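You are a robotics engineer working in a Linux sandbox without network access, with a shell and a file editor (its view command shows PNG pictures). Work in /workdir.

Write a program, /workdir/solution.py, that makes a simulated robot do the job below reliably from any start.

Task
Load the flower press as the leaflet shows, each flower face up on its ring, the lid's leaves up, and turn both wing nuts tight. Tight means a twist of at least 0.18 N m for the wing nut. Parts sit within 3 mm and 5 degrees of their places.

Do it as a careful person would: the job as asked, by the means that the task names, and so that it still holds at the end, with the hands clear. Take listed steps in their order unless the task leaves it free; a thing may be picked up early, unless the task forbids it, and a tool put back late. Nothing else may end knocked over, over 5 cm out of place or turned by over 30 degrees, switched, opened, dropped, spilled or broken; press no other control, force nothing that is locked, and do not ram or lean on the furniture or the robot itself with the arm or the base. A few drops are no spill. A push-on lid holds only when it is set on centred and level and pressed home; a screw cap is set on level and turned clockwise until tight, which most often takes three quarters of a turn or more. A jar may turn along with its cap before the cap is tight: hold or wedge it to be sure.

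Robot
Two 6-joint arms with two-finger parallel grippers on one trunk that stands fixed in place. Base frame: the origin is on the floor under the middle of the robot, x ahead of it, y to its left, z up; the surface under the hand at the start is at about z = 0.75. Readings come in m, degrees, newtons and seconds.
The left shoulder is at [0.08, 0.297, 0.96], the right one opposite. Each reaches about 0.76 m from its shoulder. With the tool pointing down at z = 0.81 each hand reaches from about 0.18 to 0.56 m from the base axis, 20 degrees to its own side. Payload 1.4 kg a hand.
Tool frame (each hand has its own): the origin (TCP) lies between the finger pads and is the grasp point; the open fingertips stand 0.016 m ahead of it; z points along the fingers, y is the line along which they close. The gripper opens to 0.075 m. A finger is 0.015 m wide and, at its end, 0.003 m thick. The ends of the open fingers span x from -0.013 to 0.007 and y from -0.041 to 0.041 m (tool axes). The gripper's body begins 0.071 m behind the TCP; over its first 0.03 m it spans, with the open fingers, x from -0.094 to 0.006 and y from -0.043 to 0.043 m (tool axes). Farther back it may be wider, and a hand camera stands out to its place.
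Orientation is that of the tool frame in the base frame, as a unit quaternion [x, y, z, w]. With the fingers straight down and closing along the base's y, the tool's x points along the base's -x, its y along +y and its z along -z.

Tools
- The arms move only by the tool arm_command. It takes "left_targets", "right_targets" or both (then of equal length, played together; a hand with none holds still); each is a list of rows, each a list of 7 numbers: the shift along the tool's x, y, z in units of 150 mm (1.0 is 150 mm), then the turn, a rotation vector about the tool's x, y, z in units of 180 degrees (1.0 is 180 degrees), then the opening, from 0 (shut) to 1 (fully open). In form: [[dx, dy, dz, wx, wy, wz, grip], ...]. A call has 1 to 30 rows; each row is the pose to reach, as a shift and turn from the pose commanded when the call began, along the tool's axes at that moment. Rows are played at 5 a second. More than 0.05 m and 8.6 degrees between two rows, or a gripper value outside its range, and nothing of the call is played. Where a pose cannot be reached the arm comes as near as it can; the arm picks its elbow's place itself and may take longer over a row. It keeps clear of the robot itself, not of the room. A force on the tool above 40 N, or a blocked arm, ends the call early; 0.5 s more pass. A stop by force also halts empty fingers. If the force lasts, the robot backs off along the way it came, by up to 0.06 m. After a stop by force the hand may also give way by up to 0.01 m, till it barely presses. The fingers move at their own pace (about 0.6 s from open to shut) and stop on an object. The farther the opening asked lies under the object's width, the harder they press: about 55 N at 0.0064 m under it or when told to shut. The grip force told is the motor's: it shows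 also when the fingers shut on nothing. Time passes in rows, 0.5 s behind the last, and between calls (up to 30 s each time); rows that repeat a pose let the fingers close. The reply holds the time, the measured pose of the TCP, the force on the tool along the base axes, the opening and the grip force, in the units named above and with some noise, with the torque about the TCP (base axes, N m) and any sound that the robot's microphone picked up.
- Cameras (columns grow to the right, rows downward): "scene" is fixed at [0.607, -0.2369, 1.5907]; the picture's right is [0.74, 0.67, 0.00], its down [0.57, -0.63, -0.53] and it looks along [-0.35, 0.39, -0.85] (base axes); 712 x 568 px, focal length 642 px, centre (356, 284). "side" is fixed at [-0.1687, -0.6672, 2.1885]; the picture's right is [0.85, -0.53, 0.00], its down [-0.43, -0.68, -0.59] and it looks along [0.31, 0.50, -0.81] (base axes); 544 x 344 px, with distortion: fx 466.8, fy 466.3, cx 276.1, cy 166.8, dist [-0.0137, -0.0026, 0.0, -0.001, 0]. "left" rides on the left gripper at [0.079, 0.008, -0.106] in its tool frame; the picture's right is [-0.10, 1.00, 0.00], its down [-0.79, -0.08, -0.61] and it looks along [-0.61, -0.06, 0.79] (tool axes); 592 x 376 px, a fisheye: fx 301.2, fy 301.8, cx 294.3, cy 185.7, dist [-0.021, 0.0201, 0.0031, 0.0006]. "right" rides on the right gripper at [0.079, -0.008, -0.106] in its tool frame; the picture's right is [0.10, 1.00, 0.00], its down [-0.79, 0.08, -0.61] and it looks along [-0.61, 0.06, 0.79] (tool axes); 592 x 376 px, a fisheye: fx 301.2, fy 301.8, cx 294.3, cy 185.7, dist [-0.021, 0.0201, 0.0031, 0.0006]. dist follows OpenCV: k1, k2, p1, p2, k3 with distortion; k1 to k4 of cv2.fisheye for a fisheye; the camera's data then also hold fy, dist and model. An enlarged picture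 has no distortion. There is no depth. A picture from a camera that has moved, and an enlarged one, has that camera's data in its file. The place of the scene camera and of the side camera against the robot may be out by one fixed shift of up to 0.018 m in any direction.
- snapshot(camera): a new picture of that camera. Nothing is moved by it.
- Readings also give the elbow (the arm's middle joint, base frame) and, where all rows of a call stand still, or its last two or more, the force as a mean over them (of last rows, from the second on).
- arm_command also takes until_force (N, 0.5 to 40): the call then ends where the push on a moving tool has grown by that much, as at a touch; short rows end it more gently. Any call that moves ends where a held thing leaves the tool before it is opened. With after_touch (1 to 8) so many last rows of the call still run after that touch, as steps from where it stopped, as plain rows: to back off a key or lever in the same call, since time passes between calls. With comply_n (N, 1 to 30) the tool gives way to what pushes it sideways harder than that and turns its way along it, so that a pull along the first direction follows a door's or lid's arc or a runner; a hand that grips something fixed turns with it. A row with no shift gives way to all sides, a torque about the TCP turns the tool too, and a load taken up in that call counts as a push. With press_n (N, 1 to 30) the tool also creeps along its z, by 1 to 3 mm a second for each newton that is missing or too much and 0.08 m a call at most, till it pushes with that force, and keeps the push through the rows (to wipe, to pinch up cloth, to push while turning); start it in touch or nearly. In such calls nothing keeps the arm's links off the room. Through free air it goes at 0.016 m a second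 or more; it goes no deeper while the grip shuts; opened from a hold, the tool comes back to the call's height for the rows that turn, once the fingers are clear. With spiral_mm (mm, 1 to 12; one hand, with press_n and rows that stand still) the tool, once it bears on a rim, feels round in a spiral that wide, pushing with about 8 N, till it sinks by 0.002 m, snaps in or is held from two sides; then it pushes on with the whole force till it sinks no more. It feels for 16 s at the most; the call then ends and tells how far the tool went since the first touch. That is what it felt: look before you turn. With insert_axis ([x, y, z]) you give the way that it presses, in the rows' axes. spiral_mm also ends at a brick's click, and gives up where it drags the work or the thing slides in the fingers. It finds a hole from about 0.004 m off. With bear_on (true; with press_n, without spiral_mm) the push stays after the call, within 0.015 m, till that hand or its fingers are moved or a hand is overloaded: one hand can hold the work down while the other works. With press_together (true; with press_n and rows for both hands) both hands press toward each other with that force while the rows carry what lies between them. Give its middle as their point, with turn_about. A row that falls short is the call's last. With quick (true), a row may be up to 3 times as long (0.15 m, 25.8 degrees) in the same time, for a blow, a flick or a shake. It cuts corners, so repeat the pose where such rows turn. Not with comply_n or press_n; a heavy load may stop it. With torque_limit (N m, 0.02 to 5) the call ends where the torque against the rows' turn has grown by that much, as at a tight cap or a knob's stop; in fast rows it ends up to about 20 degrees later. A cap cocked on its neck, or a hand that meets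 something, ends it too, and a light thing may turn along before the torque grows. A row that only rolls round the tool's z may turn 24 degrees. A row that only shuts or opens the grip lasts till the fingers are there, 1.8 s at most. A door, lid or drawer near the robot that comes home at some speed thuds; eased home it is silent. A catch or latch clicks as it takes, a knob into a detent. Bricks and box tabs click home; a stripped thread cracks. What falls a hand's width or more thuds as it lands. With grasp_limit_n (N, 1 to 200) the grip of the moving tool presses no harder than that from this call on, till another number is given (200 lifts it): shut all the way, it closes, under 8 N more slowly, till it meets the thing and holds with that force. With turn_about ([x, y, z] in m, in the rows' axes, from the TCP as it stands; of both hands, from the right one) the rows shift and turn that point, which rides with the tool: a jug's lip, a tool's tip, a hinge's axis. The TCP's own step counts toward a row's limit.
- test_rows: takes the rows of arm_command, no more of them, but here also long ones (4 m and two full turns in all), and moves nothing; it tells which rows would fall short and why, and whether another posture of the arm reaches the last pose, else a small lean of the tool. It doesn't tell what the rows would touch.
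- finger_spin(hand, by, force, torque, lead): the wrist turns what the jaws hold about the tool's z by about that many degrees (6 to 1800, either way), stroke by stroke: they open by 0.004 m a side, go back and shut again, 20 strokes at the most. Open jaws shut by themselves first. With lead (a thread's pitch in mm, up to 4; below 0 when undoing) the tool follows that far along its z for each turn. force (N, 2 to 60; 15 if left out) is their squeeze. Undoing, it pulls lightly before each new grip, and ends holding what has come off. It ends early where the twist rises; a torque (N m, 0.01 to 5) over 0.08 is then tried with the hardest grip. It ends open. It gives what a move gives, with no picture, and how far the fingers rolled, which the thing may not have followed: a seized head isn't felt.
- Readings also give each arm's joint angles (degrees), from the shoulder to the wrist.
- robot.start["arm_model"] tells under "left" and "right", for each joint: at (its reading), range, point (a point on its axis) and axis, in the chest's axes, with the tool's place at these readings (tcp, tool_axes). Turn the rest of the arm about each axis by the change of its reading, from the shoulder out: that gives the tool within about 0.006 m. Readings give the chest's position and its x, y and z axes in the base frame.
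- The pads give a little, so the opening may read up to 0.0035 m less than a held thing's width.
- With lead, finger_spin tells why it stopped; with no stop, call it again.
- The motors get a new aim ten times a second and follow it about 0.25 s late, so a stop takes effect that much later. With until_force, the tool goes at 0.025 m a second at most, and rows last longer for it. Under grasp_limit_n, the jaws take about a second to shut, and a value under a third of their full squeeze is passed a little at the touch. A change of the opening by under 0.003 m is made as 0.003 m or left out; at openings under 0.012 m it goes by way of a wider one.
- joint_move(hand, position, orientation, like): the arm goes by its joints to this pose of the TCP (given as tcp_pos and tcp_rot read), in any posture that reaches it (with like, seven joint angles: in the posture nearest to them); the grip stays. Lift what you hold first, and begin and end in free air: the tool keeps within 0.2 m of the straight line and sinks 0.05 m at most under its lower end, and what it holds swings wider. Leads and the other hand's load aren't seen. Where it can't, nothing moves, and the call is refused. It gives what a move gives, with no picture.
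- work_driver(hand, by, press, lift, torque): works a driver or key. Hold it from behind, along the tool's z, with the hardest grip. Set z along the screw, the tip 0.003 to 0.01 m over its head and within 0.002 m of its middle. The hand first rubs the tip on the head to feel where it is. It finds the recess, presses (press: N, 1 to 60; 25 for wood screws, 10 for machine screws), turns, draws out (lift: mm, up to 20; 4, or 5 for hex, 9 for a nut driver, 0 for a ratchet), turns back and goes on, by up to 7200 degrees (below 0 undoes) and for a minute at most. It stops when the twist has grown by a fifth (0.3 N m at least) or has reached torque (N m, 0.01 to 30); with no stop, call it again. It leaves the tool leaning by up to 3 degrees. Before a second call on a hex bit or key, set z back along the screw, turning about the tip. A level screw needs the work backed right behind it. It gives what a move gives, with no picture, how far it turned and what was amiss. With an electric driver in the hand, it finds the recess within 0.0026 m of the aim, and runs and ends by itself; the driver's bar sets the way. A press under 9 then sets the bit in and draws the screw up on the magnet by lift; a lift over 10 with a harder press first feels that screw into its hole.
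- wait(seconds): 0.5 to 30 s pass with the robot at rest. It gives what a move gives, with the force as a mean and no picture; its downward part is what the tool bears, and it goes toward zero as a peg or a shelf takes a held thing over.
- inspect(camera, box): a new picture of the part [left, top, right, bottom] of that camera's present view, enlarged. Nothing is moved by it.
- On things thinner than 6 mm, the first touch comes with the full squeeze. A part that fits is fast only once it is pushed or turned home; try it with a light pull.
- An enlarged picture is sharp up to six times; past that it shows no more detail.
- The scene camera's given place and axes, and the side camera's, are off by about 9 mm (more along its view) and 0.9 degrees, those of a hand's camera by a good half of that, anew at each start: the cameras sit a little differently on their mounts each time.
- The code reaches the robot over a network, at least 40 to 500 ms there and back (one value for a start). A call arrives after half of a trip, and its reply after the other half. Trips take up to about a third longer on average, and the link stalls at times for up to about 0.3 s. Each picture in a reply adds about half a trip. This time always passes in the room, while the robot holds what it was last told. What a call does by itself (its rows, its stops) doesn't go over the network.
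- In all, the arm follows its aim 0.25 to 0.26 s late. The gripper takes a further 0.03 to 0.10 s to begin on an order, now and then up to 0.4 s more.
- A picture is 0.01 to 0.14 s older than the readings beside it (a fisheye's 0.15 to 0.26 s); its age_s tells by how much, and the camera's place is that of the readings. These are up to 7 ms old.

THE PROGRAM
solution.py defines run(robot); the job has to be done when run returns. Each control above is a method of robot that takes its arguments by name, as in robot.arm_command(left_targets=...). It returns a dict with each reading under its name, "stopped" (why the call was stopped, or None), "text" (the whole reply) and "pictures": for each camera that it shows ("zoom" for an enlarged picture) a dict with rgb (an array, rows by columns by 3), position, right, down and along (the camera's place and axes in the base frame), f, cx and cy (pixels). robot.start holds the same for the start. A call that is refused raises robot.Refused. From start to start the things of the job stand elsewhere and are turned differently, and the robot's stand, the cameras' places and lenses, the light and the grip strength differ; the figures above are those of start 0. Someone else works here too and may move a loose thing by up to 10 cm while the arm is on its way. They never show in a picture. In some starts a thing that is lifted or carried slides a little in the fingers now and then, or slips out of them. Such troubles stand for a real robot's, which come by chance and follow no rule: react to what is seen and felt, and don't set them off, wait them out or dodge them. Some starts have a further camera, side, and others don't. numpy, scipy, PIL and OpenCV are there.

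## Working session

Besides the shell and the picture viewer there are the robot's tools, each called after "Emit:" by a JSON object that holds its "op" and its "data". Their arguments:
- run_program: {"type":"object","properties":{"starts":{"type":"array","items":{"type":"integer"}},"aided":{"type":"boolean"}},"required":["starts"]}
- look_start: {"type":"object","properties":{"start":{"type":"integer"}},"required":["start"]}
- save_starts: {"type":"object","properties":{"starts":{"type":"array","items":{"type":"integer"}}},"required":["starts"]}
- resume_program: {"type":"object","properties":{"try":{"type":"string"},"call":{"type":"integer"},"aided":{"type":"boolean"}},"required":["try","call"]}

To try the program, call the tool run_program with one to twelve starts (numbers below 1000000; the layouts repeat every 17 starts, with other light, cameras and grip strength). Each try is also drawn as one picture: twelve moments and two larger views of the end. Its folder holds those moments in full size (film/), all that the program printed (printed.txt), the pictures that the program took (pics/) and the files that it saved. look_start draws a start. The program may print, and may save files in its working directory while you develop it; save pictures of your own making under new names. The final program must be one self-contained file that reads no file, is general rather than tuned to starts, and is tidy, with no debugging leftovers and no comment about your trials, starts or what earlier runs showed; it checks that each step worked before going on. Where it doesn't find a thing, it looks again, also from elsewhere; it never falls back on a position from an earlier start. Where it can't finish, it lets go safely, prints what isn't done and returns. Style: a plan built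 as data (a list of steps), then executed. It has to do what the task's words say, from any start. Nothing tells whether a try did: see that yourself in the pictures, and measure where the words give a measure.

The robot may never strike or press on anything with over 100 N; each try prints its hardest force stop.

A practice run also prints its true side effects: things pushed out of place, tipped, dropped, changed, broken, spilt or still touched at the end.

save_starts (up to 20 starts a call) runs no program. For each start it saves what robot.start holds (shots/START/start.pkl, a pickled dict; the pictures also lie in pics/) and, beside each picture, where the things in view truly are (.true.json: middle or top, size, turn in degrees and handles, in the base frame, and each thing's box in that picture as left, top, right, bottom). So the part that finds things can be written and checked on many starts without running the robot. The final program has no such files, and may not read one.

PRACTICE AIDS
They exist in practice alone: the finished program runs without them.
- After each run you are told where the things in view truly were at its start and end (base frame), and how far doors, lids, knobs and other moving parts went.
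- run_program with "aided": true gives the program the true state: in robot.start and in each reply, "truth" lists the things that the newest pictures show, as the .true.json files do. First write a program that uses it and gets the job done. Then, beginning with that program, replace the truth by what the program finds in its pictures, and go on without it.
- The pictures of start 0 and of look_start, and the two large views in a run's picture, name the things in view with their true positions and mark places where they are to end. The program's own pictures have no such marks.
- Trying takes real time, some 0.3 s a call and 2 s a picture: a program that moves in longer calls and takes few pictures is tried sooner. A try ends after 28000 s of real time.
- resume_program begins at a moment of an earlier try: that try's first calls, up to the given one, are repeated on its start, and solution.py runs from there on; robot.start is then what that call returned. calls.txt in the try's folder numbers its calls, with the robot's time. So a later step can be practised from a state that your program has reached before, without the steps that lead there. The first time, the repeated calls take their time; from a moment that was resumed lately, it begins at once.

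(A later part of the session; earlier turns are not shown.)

View /workdir/runs/036_start80/film.png

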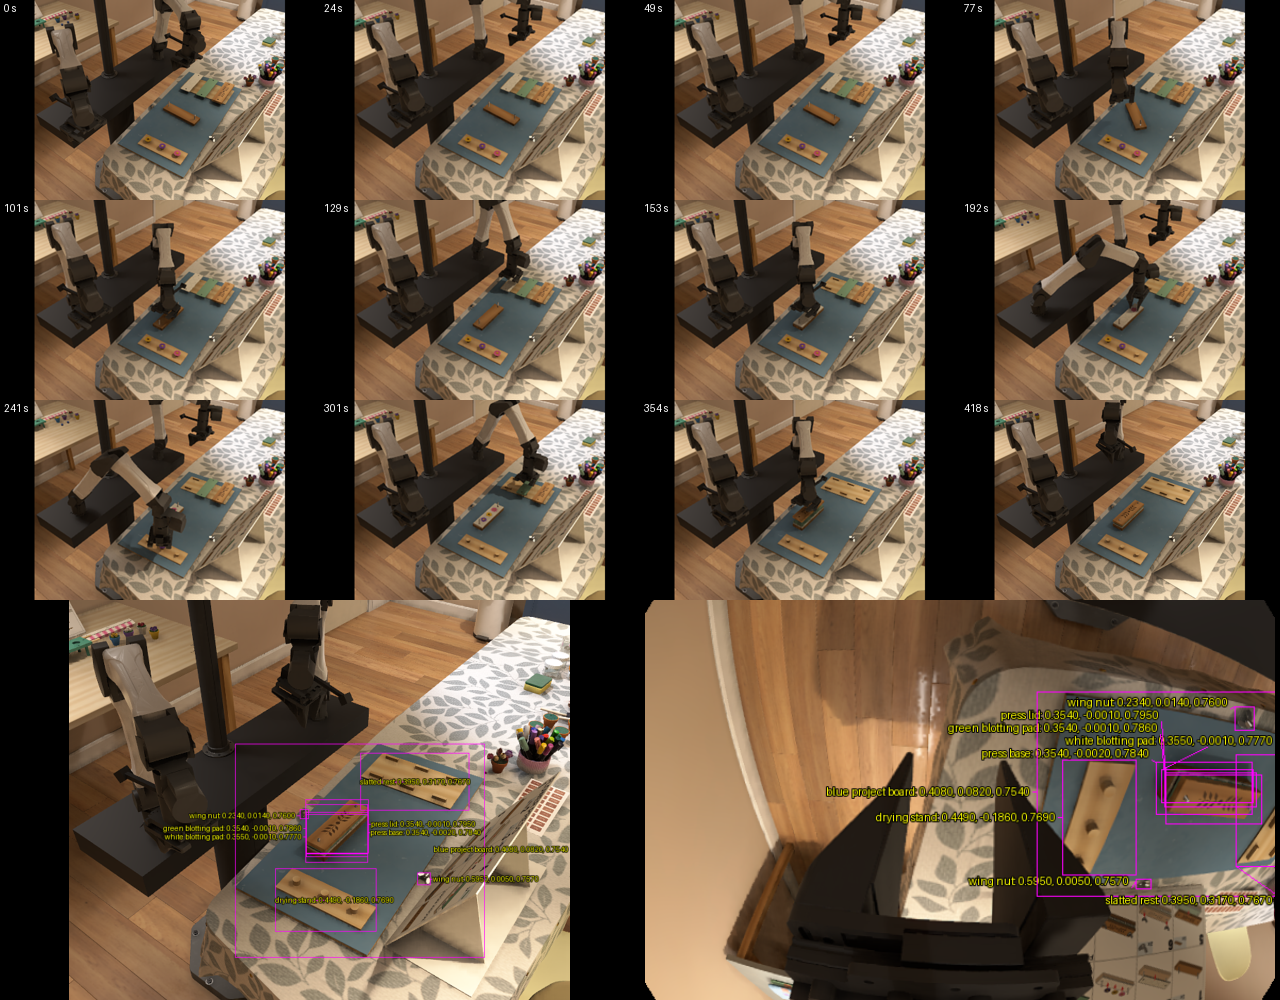

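```bash
cd /workdir && wc -l src/*.py && cat src/a_geometry.py src/c_arm.py
```

```text
  230 src/a_geometry.py
  274 src/b_edges.py
  255 src/c_arm.py
  170 src/d_things.py
  155 src/f_room.py
  295 src/g_sight.py
  103 src/h_hands.py
  218 src/i_steps.py
  146 src/j_nuts.py
  206 src/k_turn.py
   78 src/l_plan.py
 2130 total
"""Loads the flower press as its leaflet shows and turns both wing nuts tight.

The arms' readings are some degrees off, so every picture of a hand camera feeds one filter that
holds the errors of both arms and the poses of the things. Lengths are in m, angles in degrees.
"""
import contextlib
import functools
import itertools
import time

import cv2
import numpy as np
from scipy import ndimage
from scipy.optimize import least_squares
from scipy.spatial.transform import Rotation

MM = 1e-3
UP = np.array([0.0, 0.0, 1.0])


class Setback(Exception):
    """A step did not come off, but may if it is tried again."""


# ------------------------------------------------------------------------------------- geometry

def turn(axis, angle):
    angle = np.radians(np.asarray(angle, float))
    i, j = (axis + 1) % 3, (axis + 2) % 3
    R = np.zeros(angle.shape + (3, 3))
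    R[..., axis, axis] = 1
    R[..., i, i] = R[..., j, j] = np.cos(angle)
    R[..., j, i], R[..., i, j] = np.sin(angle), -np.sin(angle)
    return R


def rx(angle):
    return turn(0, angle)


def ry(angle):
    return turn(1, angle)


def rz(angle):
    return turn(2, angle)


def rot(vector):
    return Rotation.from_rotvec(vector, degrees=True).as_matrix()


def rotvec(R):
    return Rotation.from_matrix(R).as_rotvec(degrees=True)


def vec(x, y, z):
    return np.stack(np.broadcast_arrays(x, y, z), -1).astype(float)


def norm(v):
    return np.linalg.norm(v, axis=-1)


def unit(v):
    return v / (norm(v)[..., None] + 1e-12)


def wrap(angle, period=360):
    return (angle + period / 2) % period - period / 2


def pose(R=np.eye(3), p=(0, 0, 0)):
    p = np.asarray(p, float)
    T = np.zeros(np.broadcast_shapes(R.shape[:-2], p.shape[:-1]) + (4, 4))
    T[..., :3, :3], T[..., :3, 3], T[..., 3, 3] = R, p, 1
    return T


def shift(x=0.0, y=0.0, z=0.0):
    return pose(p=vec(x, y, z))


def inv(T):
    R = np.swapaxes(T[..., :3, :3], -1, -2)
    return pose(R, -(R @ T[..., :3, 3:])[..., 0])


def apply(T, points):
    moved = np.asarray(points, float) @ np.swapaxes(T[..., :3, :3], -1, -2)
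    return moved + (T[..., :3, 3] if np.ndim(points) == 1 else T[..., None, :3, 3])


def twist(v):
    return pose(rot(v[..., 3:]), v[..., :3])


def untwist(T):
    return np.concatenate([T[..., :3, 3], rotvec(T[..., :3, :3])], -1)


def nudged(T, v):
    """T shifted along the world's axes and turned about them, through its own origin."""
    return pose(rot(v[..., 3:]) @ T[..., :3, :3], T[..., :3, 3] + v[..., :3])


def gap(A, B):
    """The nudge that takes A to B."""
    R = B[..., :3, :3] @ np.swapaxes(A[..., :3, :3], -1, -2)
    return np.concatenate([B[..., :3, 3] - A[..., :3, 3], rotvec(R)], -1)


def yaw_of(T):
    return np.degrees(np.arctan2(T[..., 1, 0], T[..., 0, 0]))


def lean_of(T):
    return np.degrees(np.arccos(np.clip(T[..., 2, 2], -1, 1)))


def upright(T):
    return pose(rz(yaw_of(T)), T[:3, 3])


def grid(*axes):
    """Every combination of the values, as one array for each axis."""
    return np.array(list(itertools.product(*axes)), float).T


def on_level(camera, rays, height):
    """Where the camera's rays meet the level plane at this height."""
    rays = rays @ camera[:3, :3].T
    return camera[:3, 3] + rays * (camera[2, 3] - height) / np.maximum(-rays[..., 2:], 0.02)


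DOWN = np.diag([-1.0, 1.0, -1.0])


def hand(p, heading=0.0, tilt=0.0, roll=0.0):
    """A tool pose. The camera looks toward the heading, and a tilt points the fingers that way."""
    return pose(rz(heading) @ DOWN @ ry(-np.asarray(tilt)) @ rx(roll), p)


# ----------------------------------------------------------------------------------- kinematics

SHOULDER, UPPER_ARM, FOREARM, FOREARM_BEND, WRIST_LINK = 0.02, 0.264, 0.2523, 13.76, 0.074
WRIST_TO_TCP = np.array([0.044, 0, 0.1663])
JOINT_RANGE = np.array([[-110, -80, 22, -88, -88, -118], [110, 118, 172, 88, 88, 118]])


def forward(q):
    """The tool's pose against the shoulder."""
    links = np.radians(np.cumsum(q[..., 1:4], -1) - [0, FOREARM_BEND, 0])
    lengths = np.array([UPPER_ARM, FOREARM, WRIST_LINK])
    wrist = vec(SHOULDER + np.sin(links) @ lengths, 0, np.cos(links) @ lengths)
    R = ry(q[..., 1:4].sum(-1) - 180) @ rx(q[..., 4]) @ rz(q[..., 5]) @ DOWN
    return pose(rz(q[..., 0])) @ pose(R, wrist + R @ WRIST_TO_TCP)


def inverse(T):
    """The joint angles, elbow up. Beyond the arm's reach the elbow comes out straight."""
    wrist = apply(T, -WRIST_TO_TCP)
    swing = np.degrees(np.arctan2(wrist[..., 1], wrist[..., 0]))
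    M = rz(-swing) @ T[..., :3, :3] @ DOWN
    pitch = np.arctan2(M[..., 0, 2], M[..., 2, 2])
    r = norm(wrist[..., :2]) - SHOULDER + WRIST_LINK * np.sin(pitch)
    z = wrist[..., 2] + WRIST_LINK * np.cos(pitch)
    cosine = (r * r + z * z - UPPER_ARM ** 2 - FOREARM ** 2) / (2 * UPPER_ARM * FOREARM)
    bend = np.arccos(np.clip(cosine, -1, 1))
    upper = np.arctan2(r, z) - np.arctan2(FOREARM * np.sin(bend),
                                          UPPER_ARM + FOREARM * np.cos(bend))
    elbow = bend + np.radians(FOREARM_BEND)
    rest = [upper, elbow, np.pi + pitch - upper - elbow, np.arcsin(np.clip(-M[..., 1, 2], -1, 1)),
            np.arctan2(M[..., 1, 0], M[..., 1, 1])]
    return np.stack([swing, *np.degrees(rest)], -1)


def droop(q):
    """How far the hand's weight bends the wrist joints beyond their readings."""
    pitch, side = np.radians(q[..., 1:4].sum(-1) - 180), np.radians(q[..., 4])
    bent = np.zeros(q.shape)
    bent[..., 3] = -0.75 * np.sin(pitch) * (0.5 + 0.5 * np.cos(side))
    bent[..., 4] = -0.66 * np.sin(side) * np.cos(pitch)
    return bent


def spread_of(*deviations):
    return np.diag(np.square(deviations))


class Belief:
    """An extended Kalman filter whose state grows by slots."""

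    def __init__(self):
        self.x, self.P = np.zeros(0), np.zeros((0, 0))

    def add(self, mean, spread):
        slot = len(self.x) + np.arange(len(spread))
        self.x, self.P = np.pad(self.x, (0, len(slot))), np.pad(self.P, (0, len(slot)))
        self.reset(slot, mean, spread)
        return slot

    def reset(self, slot, mean, spread):
        self.P[slot], self.P[:, slot] = 0, 0
        self.x[slot], self.P[slot, slot] = mean, np.square(spread)

    def linearise(self, slot, model, x):
        values = model(x[slot] + 1e-6 * np.vstack([np.zeros(len(slot)), np.eye(len(slot))]))
        return values[0], (values[1:] - values[0]).T / 1e-6

    def covariance(self, slot, model):
        J = self.linearise(slot, model, self.x)[1]
        return J @ self.P[np.ix_(slot, slot)] @ J.T

    def update(self, slot, residual, noise, gate=np.inf):
        """Brings the residual toward zero, unless that is too much of a surprise."""
        x = self.x
        for _ in range(3):
            r, J = self.linearise(slot, residual, x)
            r = r - J @ (x - self.x)[slot]
            cross = self.P[:, slot] @ J.T
            weight = np.linalg.inv(J @ cross[slot] + noise)
            x = self.x - cross @ weight @ r
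        self.surprise = r @ weight @ r
        if self.surprise > gate:
            return False
        P = self.P - cross @ weight @ cross.T
        self.x, self.P = x, (P + P.T) / 2
        return True

# ----------------------------------------------------------------------------------------- arms

FULL_OPENING, HOVER = 0.075, 0.028
PLAY = [0.5 * MM] * 3 + [0.13] * 3
FRICTION = np.array([0.15, 0.36, 0.2, 0.2, 0.24, 0.2])
GENTLE, MODERATE, FIRM = 6, 25, 200
WIDE_VIEW, PICTURE_AGE = [90, 0, 500, 250], 0.3
FISHEYE_F, FISHEYE_CENTRE, FISHEYE_SIZE = 301.5, np.array([294, 186]), np.array([592, 376])


def hand_points(opening):
    """Points on the hand and the wrist, in the tool frame."""
    rim = MM * np.array([[6, 25, -55], [6, 8, -12], [6, 3, 15.5], [-6, 3, 15.5], [-20, 4, 0.5],
                         [-50, 8, -34.5], [-100, 12, -52.5], [-40, 25, -55]])
    outer = np.vstack([np.linspace(a, b, int(norm(b - a) / 0.005) + 2)
                       for a, b in zip(rim, np.roll(rim, -1, 0))])
    finger = np.vstack([outer, outer * [1, 0, 1]]) + [0, opening / 2, 0]
    body = grid(np.linspace(-100, 6, 6), np.linspace(-55, 55, 6), (-55, -110)).T
    camera = grid((45, 92, 104), (-25, 0, 25), (-110, -131))[:, 2:].T
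    camera = camera[(camera[:, 0] < 100) | (camera[:, 2] < -120)]
    wrist = grid((-125, -60, 0), (-45, 0, 45), (-150, -195, -240)).T
    return np.vstack([finger, finger * [1, -1, 1], MM * np.vstack([body, camera, wrist])])


def between(A, B, count):
    return nudged(A, np.linspace(0, 1, count)[:, None] * gap(A, B))


def paced(path, stride, swing):
    """Rows along a path that start and end gently, at most this stride and swing apart."""
    steps = gap(path[:-1], path[1:])
    effort = np.maximum(norm(steps[:, :3]) / stride, norm(steps[:, 3:]) / swing) + 1e-9
    count = int(np.ceil(effort.sum() + min(2.0, 0.5 * effort.sum())))
    pace = np.minimum(1, np.minimum(np.arange(1, count + 1), np.arange(count, 0, -1)) / 3)
    at = np.interp(np.cumsum(pace) / pace.sum() * effort.sum(), np.r_[0, np.cumsum(effort)],
                   np.arange(len(path)))
    index = np.minimum(at.astype(int), len(steps) - 1)
    return nudged(path[index], (at - index)[:, None] * steps[index])


class Arm:
    """One arm. Poses given to it and told by it are true ones, as far as the belief knows."""

    def __init__(self, robot, belief, side):
        self.robot, self.belief, self.side = robot, belief, side
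        self.sign = 1 if side == "left" else -1
        axis = robot.start["arm_model"][side]["point"][0]
        self.shoulder = pose(p=np.add(robot.start["chest position"], [axis[0], axis[1], 0]))
        errors = belief.add([0, 0.7, 0.7, 0, 0, 0, 0, 0, 0, 0, -1.3],
                            [0.5, 0.5, 0.5, 4.5, 1.2, 3.5, 0.018, 0.008, 0.006, 0.4, 0.4])
        self.play = belief.add(0, PLAY)
        self.slot = np.r_[errors, self.play]
        along = unit(vec(-0.6091, -0.0597 * self.sign, 0.7908))
        down = unit(np.cross(along, vec(-0.0973 * self.sign, 0.9952, 0)))
        self.told_mount = pose(np.column_stack([np.cross(down, along), down, along]),
                               [0.0796, 0.008 * self.sign, -0.1061])
        self.mount = self.told_mount
        self.reading = self.shoulder @ hand((0.33, 0, -0.06))
        belief.update(self.slot, lambda errors: gap(self.reading, self.true_pose(errors))[..., :3],
                      spread_of(*[2.5 * MM] * 3))
        self.note(robot.start)
        self.command, self.command_weight = self.reading, 1.0
        self.opening, self.shyness, self.stirred = FULL_OPENING, 0.0, False
        self.held, self.hold, self.held_width = None, None, 0.0
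        self.nut, self.astride = None, None

    def note(self, reply):
        turned = Rotation.from_quat(reply[self.side + "_tcp_rot"]).as_matrix()
        self.reading = pose(turned, reply[self.side + "_tcp_pos"])
        self.width = reply[self.side + "_grip_width"]
        self.force = np.array(reply[self.side + "_contact_force"])
        self.torque = np.array(reply[self.side + "_ft_torque"])

    def foot(self, errors):
        return self.shoulder @ twist(np.concatenate([errors[..., 6:11], 0 * errors[..., :1]], -1))

    def true_pose(self, errors):
        q = inverse(inv(self.shoulder) @ self.reading)
        return self.foot(errors) @ forward(q + errors[..., :6] + droop(q)) @ twist(errors[..., 11:])

    @property
    def pose(self):
        return self.true_pose(self.belief.x[self.slot])

    @property
    def camera(self):
        return self.pose @ self.mount

    def joints(self, T):
        """The joint readings at which the tool truly is at T."""
        errors = self.belief.x[self.slot]
        q = inverse(inv(self.foot(errors)) @ T @ inv(twist(errors[11:]))) - errors[:6]
        return q - droop(q)

    def margins(self, T):
        """How many degrees each joint is from its limit. The true elbow may be the straighter."""
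        q = self.joints(T)
        margins = np.minimum(q - JOINT_RANGE[0], JOINT_RANGE[1] - q)
        elbow = inverse(inv(self.shoulder) @ T)[..., 2]
        margins[..., 2] = np.minimum(margins[..., 2], elbow - JOINT_RANGE[0, 2])
        return margins

    def slack(self, T):
        """The least of the margins; below 0, T is out of reach."""
        return self.margins(T).min(-1)

    def blocks(self):
        """Middles and sizes of boxes that hold the hand, in the tool frame."""
        width = self.width / MM
        return MM * np.array([[[-7, 0, -5], [26, 16 + width, 42]],
                              [[-30, 0, -40], [72, 50 + width, 30]],
                              [[-47, 0, -82], [106, 110, 56]], [[52, 0, -120], [104, 50, 34]],
                              [[-62, 0, -190], [125, 90, 160]]])

    def send(self, commands, **options):
        """Plays command poses, as many calls as it takes. Returns why it was stopped, if it was."""
        grip = float(np.clip(self.opening / FULL_OPENING, 0, 1))
        while len(commands):
            rows = untwist(inv(self.command) @ commands[:30])
            for before, turned in zip(rows[:, 3:], rows[1:, 3:]):
                if norm(turned - before) > 180:
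                    turned -= 360 * unit(turned)
            targets = [[*row[:3] / 0.15, *row[3:] / 180, grip] for row in rows]
            reply = self.robot.arm_command(**{self.side + "_targets": np.array(targets).tolist()},
                                           **options)
            self.note(reply)
            self.command, commands = commands[len(rows) - 1], commands[len(rows):]
            short, self.stirred = "out of reach" in reply["text"], True
            if reply["stopped"] or short:
                self.command, self.command_weight = self.reading, 0.3
            left = "left the tool" in (reply["stopped"] or "")
            if self.held and (left or self.width < 0.4 * self.held_width):
                thing, self.held = self.held, None
                thing.lose(self.pose @ self.hold)
                self.grip(self.held_width)
                raise Setback(f"the {thing.name} has slipped out of the fingers")
            if short:
                self.shyness = min(self.shyness + 0.01, 0.03)
                raise Setback(f"the {self.side} arm has fallen short of a pose")
            if reply["stopped"]:
                return reply["stopped"]
        return None

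    def follow(self, rows, **options):
        """Moves through true poses. Each joint is aimed ahead of its place by its friction."""
        now, aimed = inverse(inv(self.shoulder) @ np.array([self.reading, self.command]))
        lead = np.clip(aimed - now, -2.5 * FRICTION, 2.5 * FRICTION)
        joints, commands = self.joints(rows), []
        for q, step in zip(joints, np.diff(joints, axis=0, prepend=[now])):
            way = np.sign(step)
            lead = lead + way * np.clip(FRICTION - way * lead, 0, 3 * abs(step))
            commands.append(self.shoulder @ forward(q + lead))
        return self.send(np.array(commands), **options)

    def learn(self, T):
        """Corrects the commanded pose, which is never told, by the miss of a free move to T."""
        self.command_weight = min(self.command_weight + 1, 8)
        self.command = nudged(self.command, gap(T, self.pose) / self.command_weight)

    def sweep(self, path):
        """A long move through free air."""
        rows = paced(path, *((0.04, 7.0) if self.held else (0.065, 14.0)))
        stopped = self.follow(np.concatenate([rows, rows[-1:], rows[-1:]]), quick=not self.held)
        if stopped:
            raise Setback(f"the {self.side} arm was stopped on its way: {stopped}")
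        self.learn(path[-1])

    def slide(self, T, stride=0.01, **options):
        """A short straight move."""
        rows = paced(between(self.pose, T, 6), stride, 4.0)
        return self.follow(rows if len(rows) > 4 else between(self.pose, T, 5)[1:], **options)

    def settle(self, T, across=MM, upright=2 * MM):
        """Goes to T, and again while the joints' sticking leaves the tool too far from it."""
        for attempt in range(9):
            miss, bound = gap(self.pose, T), 1 + attempt / 8
            if (norm(miss[:2]) < across * bound and abs(miss[2]) < upright * bound
                    and norm(miss[3:]) < (0.25 + 0.2 * across / MM) * bound):
                break
            self.slide(T, 0.004)
            self.learn(T)

    def stir(self, T, radius):
        """Circles twice round T, so that what is pressed on there finds its way in."""
        share = np.arange(1, 25) / 24
        radii = radius * np.minimum(1, 4 * np.minimum(share, 1 - share))
        self.follow(pose(p=radii[:, None] * rz(720 * share)[:, 0]) @ T)

    def grip(self, opening, force=None):
        self.opening = opening
        self.send(np.array([self.command] * 2), **({"grasp_limit_n": force} if force else {}))

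    def lift(self, height):
        self.slide(shift(z=height) @ self.pose)

    def grasp(self, thing, force):
        """Closes the fingers on a thing that lies between them."""
        opening = self.opening
        self.grip(0, force)
        thing.lose()
        if not thing.fits(self.width):
            self.grip(opening)
            raise Setback(f"the fingers have missed the {thing.name}")
        self.held, self.hold, self.held_width = thing, inv(self.pose) @ thing.last_seen, self.width
        self.hold[1, 3] -= apply(self.hold, thing.blocks()[0][0])[1]

    def open_round(self, gap_a_side):
        """Opens the fingers round the load."""
        thing, self.held = self.held, None
        thing.put(self.pose @ self.hold, FLAT)
        self.grip(min(FULL_OPENING, self.width + 2 * gap_a_side))

    def release(self):
        self.open_round(0.006)
        self.lift(HOVER + 0.01)

    def back_off(self):
        """Lets go of what the fingers steady or turn, and draws them back from it."""
        if self.astride:
            self.astride = None
            self.grip(FULL_OPENING)
            self.slide(self.pose @ shift(z=-0.05))

    def picture(self, around=None, radius=None):
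        """The wide view, or a closer one of the ball of this radius around a point."""
        box = WIDE_VIEW
        if around is not None:
            point = apply(inv(self.camera), around)
            middle = FISHEYE_CENTRE + FISHEYE_F * np.arccos(unit(point)[2]) * unit(point[:2])
            half = np.clip(FISHEYE_F * np.arctan(radius / norm(point)), 50, 180)
            middle = np.clip(middle, half, FISHEYE_SIZE - half)
            box = np.r_[middle - half, middle + half].astype(int).tolist()
        if self.stirred:
            time.sleep(PICTURE_AGE)
        self.stirred = False
        picture = Picture(self.robot.inspect(camera=self.side, box=box)["pictures"]["zoom"])
        self.belief.reset(self.play, 0, PLAY)
        picture.hide_fingers(self.mount, self.width)
        return picture

    def hide_load(self, picture):
        if self.held:
            picture.hide(apply(inv(self.mount) @ self.hold, self.held.points()), rim=6)

    def find_mount(self, picture):
        """Finds where the camera sits on the hand, from the outline of the fingers."""
        hidden, picture.hidden = picture.hidden, 0 * picture.hidden
        fit = Fit(picture, lambda eye: finger_edges(self.width), inv(self.told_mount),
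                  spread_of(*[0.005] * 3, *[0.23] * 3), (30, 20, 12, 8, 5, 3, 2))
        if fit.match > 0.5:
            self.mount = inv(fit.pose)
        picture.hide_fingers(self.mount, self.width)
        return fit.match
```

```bash
cd /workdir && cat src/d_things.py src/f_room.py
```

```text
# --------------------------------------------------------------------------------------- things

TABLE, BOARD_TOP, STAND_TOP, REST_TOP, PEG_TOP = 0.75, 0.759, 0.765, 0.775, 0.779
PETALS = 1.5 * MM
FLAT = np.array([0.03, 0.03, 0.3 * MM, 0.15, 0.15, 20])
SEATED = np.array([0.01, 0.01, 0.3 * MM, 0.7, 0.7, 10])
LEANING = np.array([0.01, 0.01, 0.5 * MM, 3, 3, 10])
PUSHED = np.array([3 * MM, 3 * MM, 0, 0, 0, 2])
ON_STUD = np.array([MM, MM, MM, 1, 1, 5])
ANY_WAY = np.array([0.03, 0.03, 0.01, 15, 15, 20])


class Thing:
    """A rigid thing. Its frame lies in the middle of its top face, with x along its length."""
    FEET = rise = 0.0

    def __init__(self, belief, name, size, colour=None, marks=np.zeros((0, 8))):
        self.belief, self.name, self.size, self.marks = belief, name, np.array(size), marks
        self.colour, self.height = colour, self.size[2] + self.FEET
        self.slot = belief.add(0, FLAT)
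        self.origin, self.last_seen, self.loaded = None, None, False

    def put(self, T, spread):
        self.origin = T
        self.belief.reset(self.slot, 0, spread)

    def lose(self, T=None):
        self.last_seen = self.pose if T is None else T
        self.origin = None

    def loosen(self, spread):
        """Allows for the thing having been pushed a little."""
        self.belief.P[self.slot, self.slot] += np.square(spread)

    @property
    def known(self):
        return self.origin is not None

    @property
    def pose(self):
        if not self.known:
            raise Setback(f"the {self.name} has been lost from sight")
        return nudged(self.origin, self.belief.x[self.slot])

    @property
    def middle(self):
        return apply(self.pose, self.blocks()[0][0])

    def edges(self, eye):
        outline = slab_edges(eye, self.size * [0.5, 0.5, 0], self.size * [0.5, 0.5, -1])
        return np.vstack([outline, self.marks])

    def blocks(self):
        """Middles and sizes of the boxes that it is made of."""
        return [(-UP * self.size[2] / 2, self.size)]

    def fits(self, width):
        """Whether fingers that stand this far apart can be holding it."""
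        return -0.005 < width - self.size[1] < 0.003

    def points(self):
        return np.vstack([middle + size * grid(np.linspace(-0.5, 0.5, 2 + int(size[0] / 0.012)),
                                               (-0.5, 0, 0.5), (-0.5, 0.5)).T
                          for middle, size in self.blocks()])


class Board(Thing):
    """The project board, x ahead, with the rest and the drying stand that are set on it."""
    REST = vec(0.005, 0.235, REST_TOP - BOARD_TOP), vec(0.27, 0.14, 0.016)
    STAND = vec(0.02, -0.27, 0.006), vec(0.22, 0.07, 0.006)
    PEGS = vec([-0.055, 0.02, 0.095], -0.27, PEG_TOP - BOARD_TOP)

    def blocks(self):
        sunk = UP * 3 * MM
        return [(-UP * self.size[2] / 2 - sunk, self.size)] + [
            (top - UP * size[2] / 2 - sunk, size) for top, size in (self.REST, self.STAND)] + [
            (top - UP * 0.012, vec(0.016, 0.016, 0.014)) for top in self.PEGS]


class Base(Thing):
    """The base of the press, together with all that has been loaded onto it."""
    FEET = 0.004

    def __init__(self, *arguments):
        super().__init__(*arguments)
        self.cover, self.rise = self, 0.0

    def add_plate(self, plate, seat):
        plate.origin, plate.loaded = None, True
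        self.rise = seat + plate.size[2]
        self.cover, self.colour = plate, plate.colour

    def edges(self, eye):
        outline = slab_edges(eye, vec(*self.cover.size[:2] / 2, self.rise),
                             self.size * [0.5, 0.5, -1])
        marks = self.cover.marks + np.r_[UP * self.rise, np.zeros(5)]
        return np.vstack([outline, marks[abs(marks[:, 0]) < 0.07], stud_edges(eye, self.rise)])

    def blocks(self):
        return [(UP * (self.rise - self.size[2]) / 2, self.size + UP * self.rise)] + [
            (vec(x, 0, STUD_HEIGHT / 2), vec(0.007, 0.007, STUD_HEIGHT)) for x in (-STUD, STUD)]


class Flower(Thing):
    def __init__(self, belief, colour):
        super().__init__(belief, f"{colour} flower", (0.03, 0.03, 0.004), colour)


class Nut(Thing):
    """A wing nut. Its frame lies in the middle of its underside, with x along its wings."""
    FOOT, CROWN, BOSS, BORE, HALF_WING = MM * np.array([7.2, 5.8, 9.2, 3.95, 1.25])
    WING = MM * np.array([[5.9, 2.35], [10.97, 4.1], [17.07, 12.3], [16.84, 17.13], [13.57, 19.48],
                          [9.1, 17.12], [5.03, 9.07]])
    TIPS, LYING = 14.3 * MM, 112.0
    MIDDLE = vec(0, 0, 9.8 * MM)

    def __init__(self, belief):
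        super().__init__(belief, "wing nut", (0.0341, 0.0144, 0.0195))
        self.tried = []  # the tool poses that have failed to pick it up
        around = np.arange(24) * np.pi / 12
        self.taper = (self.FOOT - self.CROWN) / self.BOSS
        cone = np.column_stack([vec(np.cos(around), np.sin(around), self.taper),
                                np.full(24, self.FOOT)])
        self.solids = [np.vstack([cone, [[0, 0, -1, 0], [0, 0, 1, self.BOSS]]])]
        rims = [circle(0 * UP, self.FOOT, 24), circle(self.BOSS * UP, self.CROWN, 18),
                circle(0 * UP, self.BORE, 10), circle(self.BOSS * UP, self.BORE, 10)]
        outward = unit((np.roll(self.WING, -1, 0) - self.WING)[:, ::-1] * [1, -1])
        for side in (-1, 1):
            sides = np.column_stack([vec(side * outward[:, 0], 0, outward[:, 1]),
                                     (outward * self.WING).sum(1)])
            self.solids.append(np.vstack([sides, [[0, y, 0, self.HALF_WING] for y in (-1, 1)]]))
            for y in (-self.HALF_WING, self.HALF_WING):
                line = vec(side * self.WING[:, 0], y, self.WING[:, 1])
                rims += [segment(*piece) for piece in zip(line, line[1:], (3, 6, 3, 3, 3, 5))]
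        self.rims = np.vstack(rims)

    def edges(self, eye):
        edges = [self.rims]
        cosine = (self.FOOT - self.taper * eye[2]) / (norm(eye[:2]) + 1e-9)
        if abs(cosine) < 1:
            for angle in np.arctan2(eye[1], eye[0]) + np.arccos(cosine) * np.array([-1, 1]):
                out = vec(np.cos(angle), np.sin(angle), 0)
                edges.append(segment(out * self.FOOT, out * self.CROWN + self.BOSS * UP, 5))
        edges = np.vstack(edges)
        for solid in self.solids:
            at_eye = solid[:, :3] @ eye - solid[:, 3] + 0.15 * MM
            at_edge = edges[:, :3] @ solid[:, :3].T - solid[:, 3] + 0.15 * MM
            crossing = at_eye / (at_eye - at_edge + 1e-12)
            enters = np.where((at_eye > 0) & (at_edge <= 0), crossing, 0).max(1)
            leaves = np.where((at_eye <= 0) & (at_edge > 0), crossing, 1).min(1)
            edges = edges[(enters >= leaves) | ((at_eye > 0) & (at_edge > 0)).any(1)]
        return edges

    def blocks(self):
        return [(self.MIDDLE, vec(0.034, 0.004, 0.018)), (UP * 0.0046, vec(0.012, 0.012, 0.009))]

    def fits(self, width):
        return 0.005 < width < 0.037

    def variants(self, T, turned):
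        """Poses that are turned from T about the middle, by up to this angle about each axis."""
        turns = rot(grid(*[np.arange(-turned, turned + 1, 12)] * 3).T)
        return T @ pose(turns, self.MIDDLE) @ pose(p=-self.MIDDLE)

    def resting(self, R, point, floor):
        """Poses in these attitudes, with the middle over the point, that touch the floor."""
        T = pose(R, point - R @ self.MIDDLE)
        return shift(z=floor - apply(T, self.rims[:, :3])[..., 2].min(-1)) @ T


# ---------------------------------------------------------------------- seeing and moving about

SIGHT = vec(-0.2, 0, 0.98)
REACHES = (12, 8, 5, 3, 2)
NEARBY = MM * np.array([[0, 0], [3, 3], [-3, 3], [3, -3], [-3, -3]])
NUT_REACHES = (16, 12, 8, 6, 4, 3)
GLIMPSED, CONFIRMED, LIKELY, CERTAIN = 0.33, 0.37, 0.5, 0.56
STANDING = 12
EASE = np.array([20, 20, 30, 12, 20, 12])


class Room:
    """The arms and the things, and how to look at them and move between them."""

    def __init__(self, robot):
        self.robot, self.belief = robot, Belief()
        belief = self.belief
        self.left, self.right = self.arms = [Arm(robot, belief, s) for s in ("left", "right")]
        self.board = Board(belief, "board", (0.34, 0.70, 0.009))
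        self.board.put(shift(0.41, 0.05, BOARD_TOP), [0.08, 0.1, 1e-4, 0.02, 0.02, 5])
        self.base = Base(belief, "base", (0.19, 0.0553, 0.012), (0, 0.74, 0.77))
        self.white = Thing(belief, "white pad", (0.186, 0.0538, 0.005), (0.55, 0.36, 0.33),
                           np.vstack([HOLES, RINGS]))
        self.green = Thing(belief, "green pad", (0.186, 0.0538, 0.005), (0.23, 0, 0.47), HOLES)
        self.lid = Thing(belief, "lid", (0.19, 0.0553, 0.012), (0.29, 0.66, 0.72),
                         np.vstack([HOLES, LEAVES]))
        self.plates = [self.lid, self.green, self.white, self.base]
        self.flowers = [Flower(belief, colour) for colour in HUES]
        self.nuts = [Nut(belief), Nut(belief)]
        self.things = [self.board, *self.plates, *self.flowers, *self.nuts]
        self.leads, self.blanks = [], []
        self.prior = belief.x.copy(), belief.P.copy()

    def forget(self):
        """Drops all that has been learnt from pictures."""
        for thing in self.things:
            if thing.known and thing is not self.board:
                thing.lose()
        self.belief.x, self.belief.P = (part.copy() for part in self.prior)

    def other(self, arm):
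        return self.right if arm is self.left else self.left

    def obstacles(self, arm, without=()):
        """Boxes that this arm has to keep out of: their poses and their half sizes."""
        x, y = self.board.pose[:2, 3]
        leaflet = pose(ry(25), (x + 0.195, y - 0.03, TABLE)) @ shift(0.05, 0, 0.15)
        boxes = [(shift(x, y, TABLE - 0.103), vec(2, 2, 0.2)), (leaflet, vec(0.1, 0.52, 0.3)),
                 (shift(x + 0.2, y + 0.62, TABLE), vec(0.4, 0.4, 0.34)),
                 (shift(z=0.7), vec(0.25, 1.0, 0.52) + 2 * arm.shyness)]
        for thing in self.things:
            if thing.known and thing not in without and thing is not arm.held:
                boxes += [(thing.pose @ pose(p=middle), size) for middle, size in thing.blocks()]
        other = self.other(arm)
        if other not in without:
            boxes += [(other.pose @ pose(p=middle), size) for middle, size in other.blocks()]
        return np.array([T for T, _ in boxes]), np.array([size for _, size in boxes]) / 2

    def clearance(self, arm, poses, opening=None, without=(), load=True):
        """The room that is left round the hand at each pose. Its far parts are given more."""
        points = hand_points(arm.opening if opening is None else opening)
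        spare = 0.06 * norm(points * [1, 0, 1] - UP * FINGERTIP)
        if load and arm.held:
            points = np.vstack([points, apply(arm.hold, arm.held.points())])
            spare = np.pad(spare, (0, len(points) - len(spare)))
        room = np.full(poses.shape[:-2], np.inf)
        for box, half in zip(*self.obstacles(arm, without)):
            local = abs(apply(inv(box) @ poses, points)) - half
            outside = np.maximum(np.maximum(local[..., 0], local[..., 1]), local[..., 2])
            room = np.minimum(room, (outside - spare).min(-1))
        return room

    def choose(self, arm, stages, cost, margin=0.0, tries=240, **conditions):
        """The cheapest candidate whose pose at every stage is in reach and clear: index and cost."""
        stages = np.stack(np.broadcast_arrays(*stages), 1)
        slack = arm.margins(stages)
        cost = cost + (np.maximum(0, 1 - slack / EASE) ** 2).sum(-1).max(-1)
        order = [i for i in np.argsort(cost) if slack[i].min() > 1.5][:tries]
        for start in range(0, len(order), 12):
            batch = np.array(order[start:start + 12])
            clear = batch[self.clearance(arm, stages[batch], **conditions).min(1) > margin]
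            if len(clear):
                return clear[0], cost[clear[0]]
        return None, np.inf

    @staticmethod
    def leg(arm, A, B):
        """From A to B in a straight line if the arm can, else by its joints."""
        q = np.linspace(arm.joints(A), arm.joints(B), 4 + int(norm(gap(A, B)[:3]) / 0.015
                                                              + norm(gap(A, B)[3:]) / 8))
        errors = arm.belief.x[arm.slot]
        path = arm.foot(errors) @ forward(q + errors[:6] + droop(q)) @ twist(errors[11:])
        straight = pose(path[:, :3, :3], np.linspace(A[:3, 3], B[:3, 3], len(q)))
        smooth = abs(np.diff(arm.joints(straight), axis=0)).max() < 25
        return straight if smooth and arm.slack(straight[1:-1]).min() > 0 else path

    @staticmethod
    def raised(arm, T, height):
        """T at this height or more, drawn in toward the shoulder where that needs it."""
        inward = unit((arm.shoulder[:3, 3] - T[:3, 3]) * [1, 1, 0])
        lifted = pose(T[:3, :3], T[:3, 3] + UP * max(0, height - T[2, 3])
                      + inward * np.arange(0, 0.1, 0.01)[:, None])
        return lifted[np.argmax(np.minimum(arm.slack(lifted), 2))]

    def travel(self, arm, T):
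        """Goes to T by the lowest way that is clear, if possible with room for a load to sag."""
        arm.back_off()
        start = arm.pose
        needed = min(0.008, self.clearance(arm, np.array([start, T])).min() - 0.001)
        wanted = 0.014 + (0.15 * arm.held.size[0] if arm.held else 0)
        routes = [[start, T]]
        for lift in (0, 0.015, 0.03, 0.05, 0.08, 0.12):
            height = max(start[2, 3], T[2, 3]) + lift
            routes.append([start, self.raised(arm, start, height), self.raised(arm, T, height), T])
        routes.append([*routes[-2][:2], hand((0.28, 0.25 * arm.sign, 0.95)), *routes[-2][2:]])
        best, least_lack = None, np.inf
        for route in routes:
            path = np.concatenate([self.leg(arm, *ends) for ends in zip(route, route[1:])])
            room = self.clearance(arm, path)
            away = np.minimum(*(norm(gap(end, path) * [1, 1, 0, 0, 0, MM]) for end in (start, T)))
            lack = (np.minimum(wanted, needed + 0.6 * away) - room).max()
            if room.min() > needed and lack < least_lack - 0.003:
                best, least_lack = path, lack
            if least_lack < 0.003:
                break
        if best is None:
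            raise Setback(f"the {arm.side} arm has no clear way")
        arm.sweep(best)

    def park(self, arm):
        aside = hand((0.24, 0.40 * arm.sign, 0.98))
        if norm(gap(arm.pose, aside)[:3]) > 0.05:
            self.travel(arm, aside)

    def nearer(self, point):
        return self.left if point[1] > 0 else self.right

    def view(self, arm, point, distance, heading=None, along=-UP):
        """Takes the camera to look at a point from about this far, the hand toward this heading."""
        self.park(self.other(arm))
        headings, tilts, rolls, scales = grid(range(-150, 151, 15), (-25, -12, 0, 12, 25),
                                              (-20, -10, 0, 10, 20), (0.9, 1, 1.15))
        poses = hand(np.zeros(3), headings, tilts, rolls)
        rays = apply(poses, SIGHT)
        poses[:, :3, 3] = point - (scales * distance)[:, None] * rays - apply(poses, arm.mount[:3, 3])
        cost = 10 * (1 - rays @ along) + 2 * abs(scales - 1)
        if heading is None:
            cost += (wrap(headings - yaw_of(arm.pose @ pose(DOWN))) / 150) ** 2
        else:
            cost += (wrap(headings - heading) / 40) ** 2
        best, _ = self.choose(arm, [poses], cost, margin=0.012)
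        if best is None:
            raise Setback(f"the {arm.side} hand finds no place to look from")
        self.travel(arm, poses[best])
```

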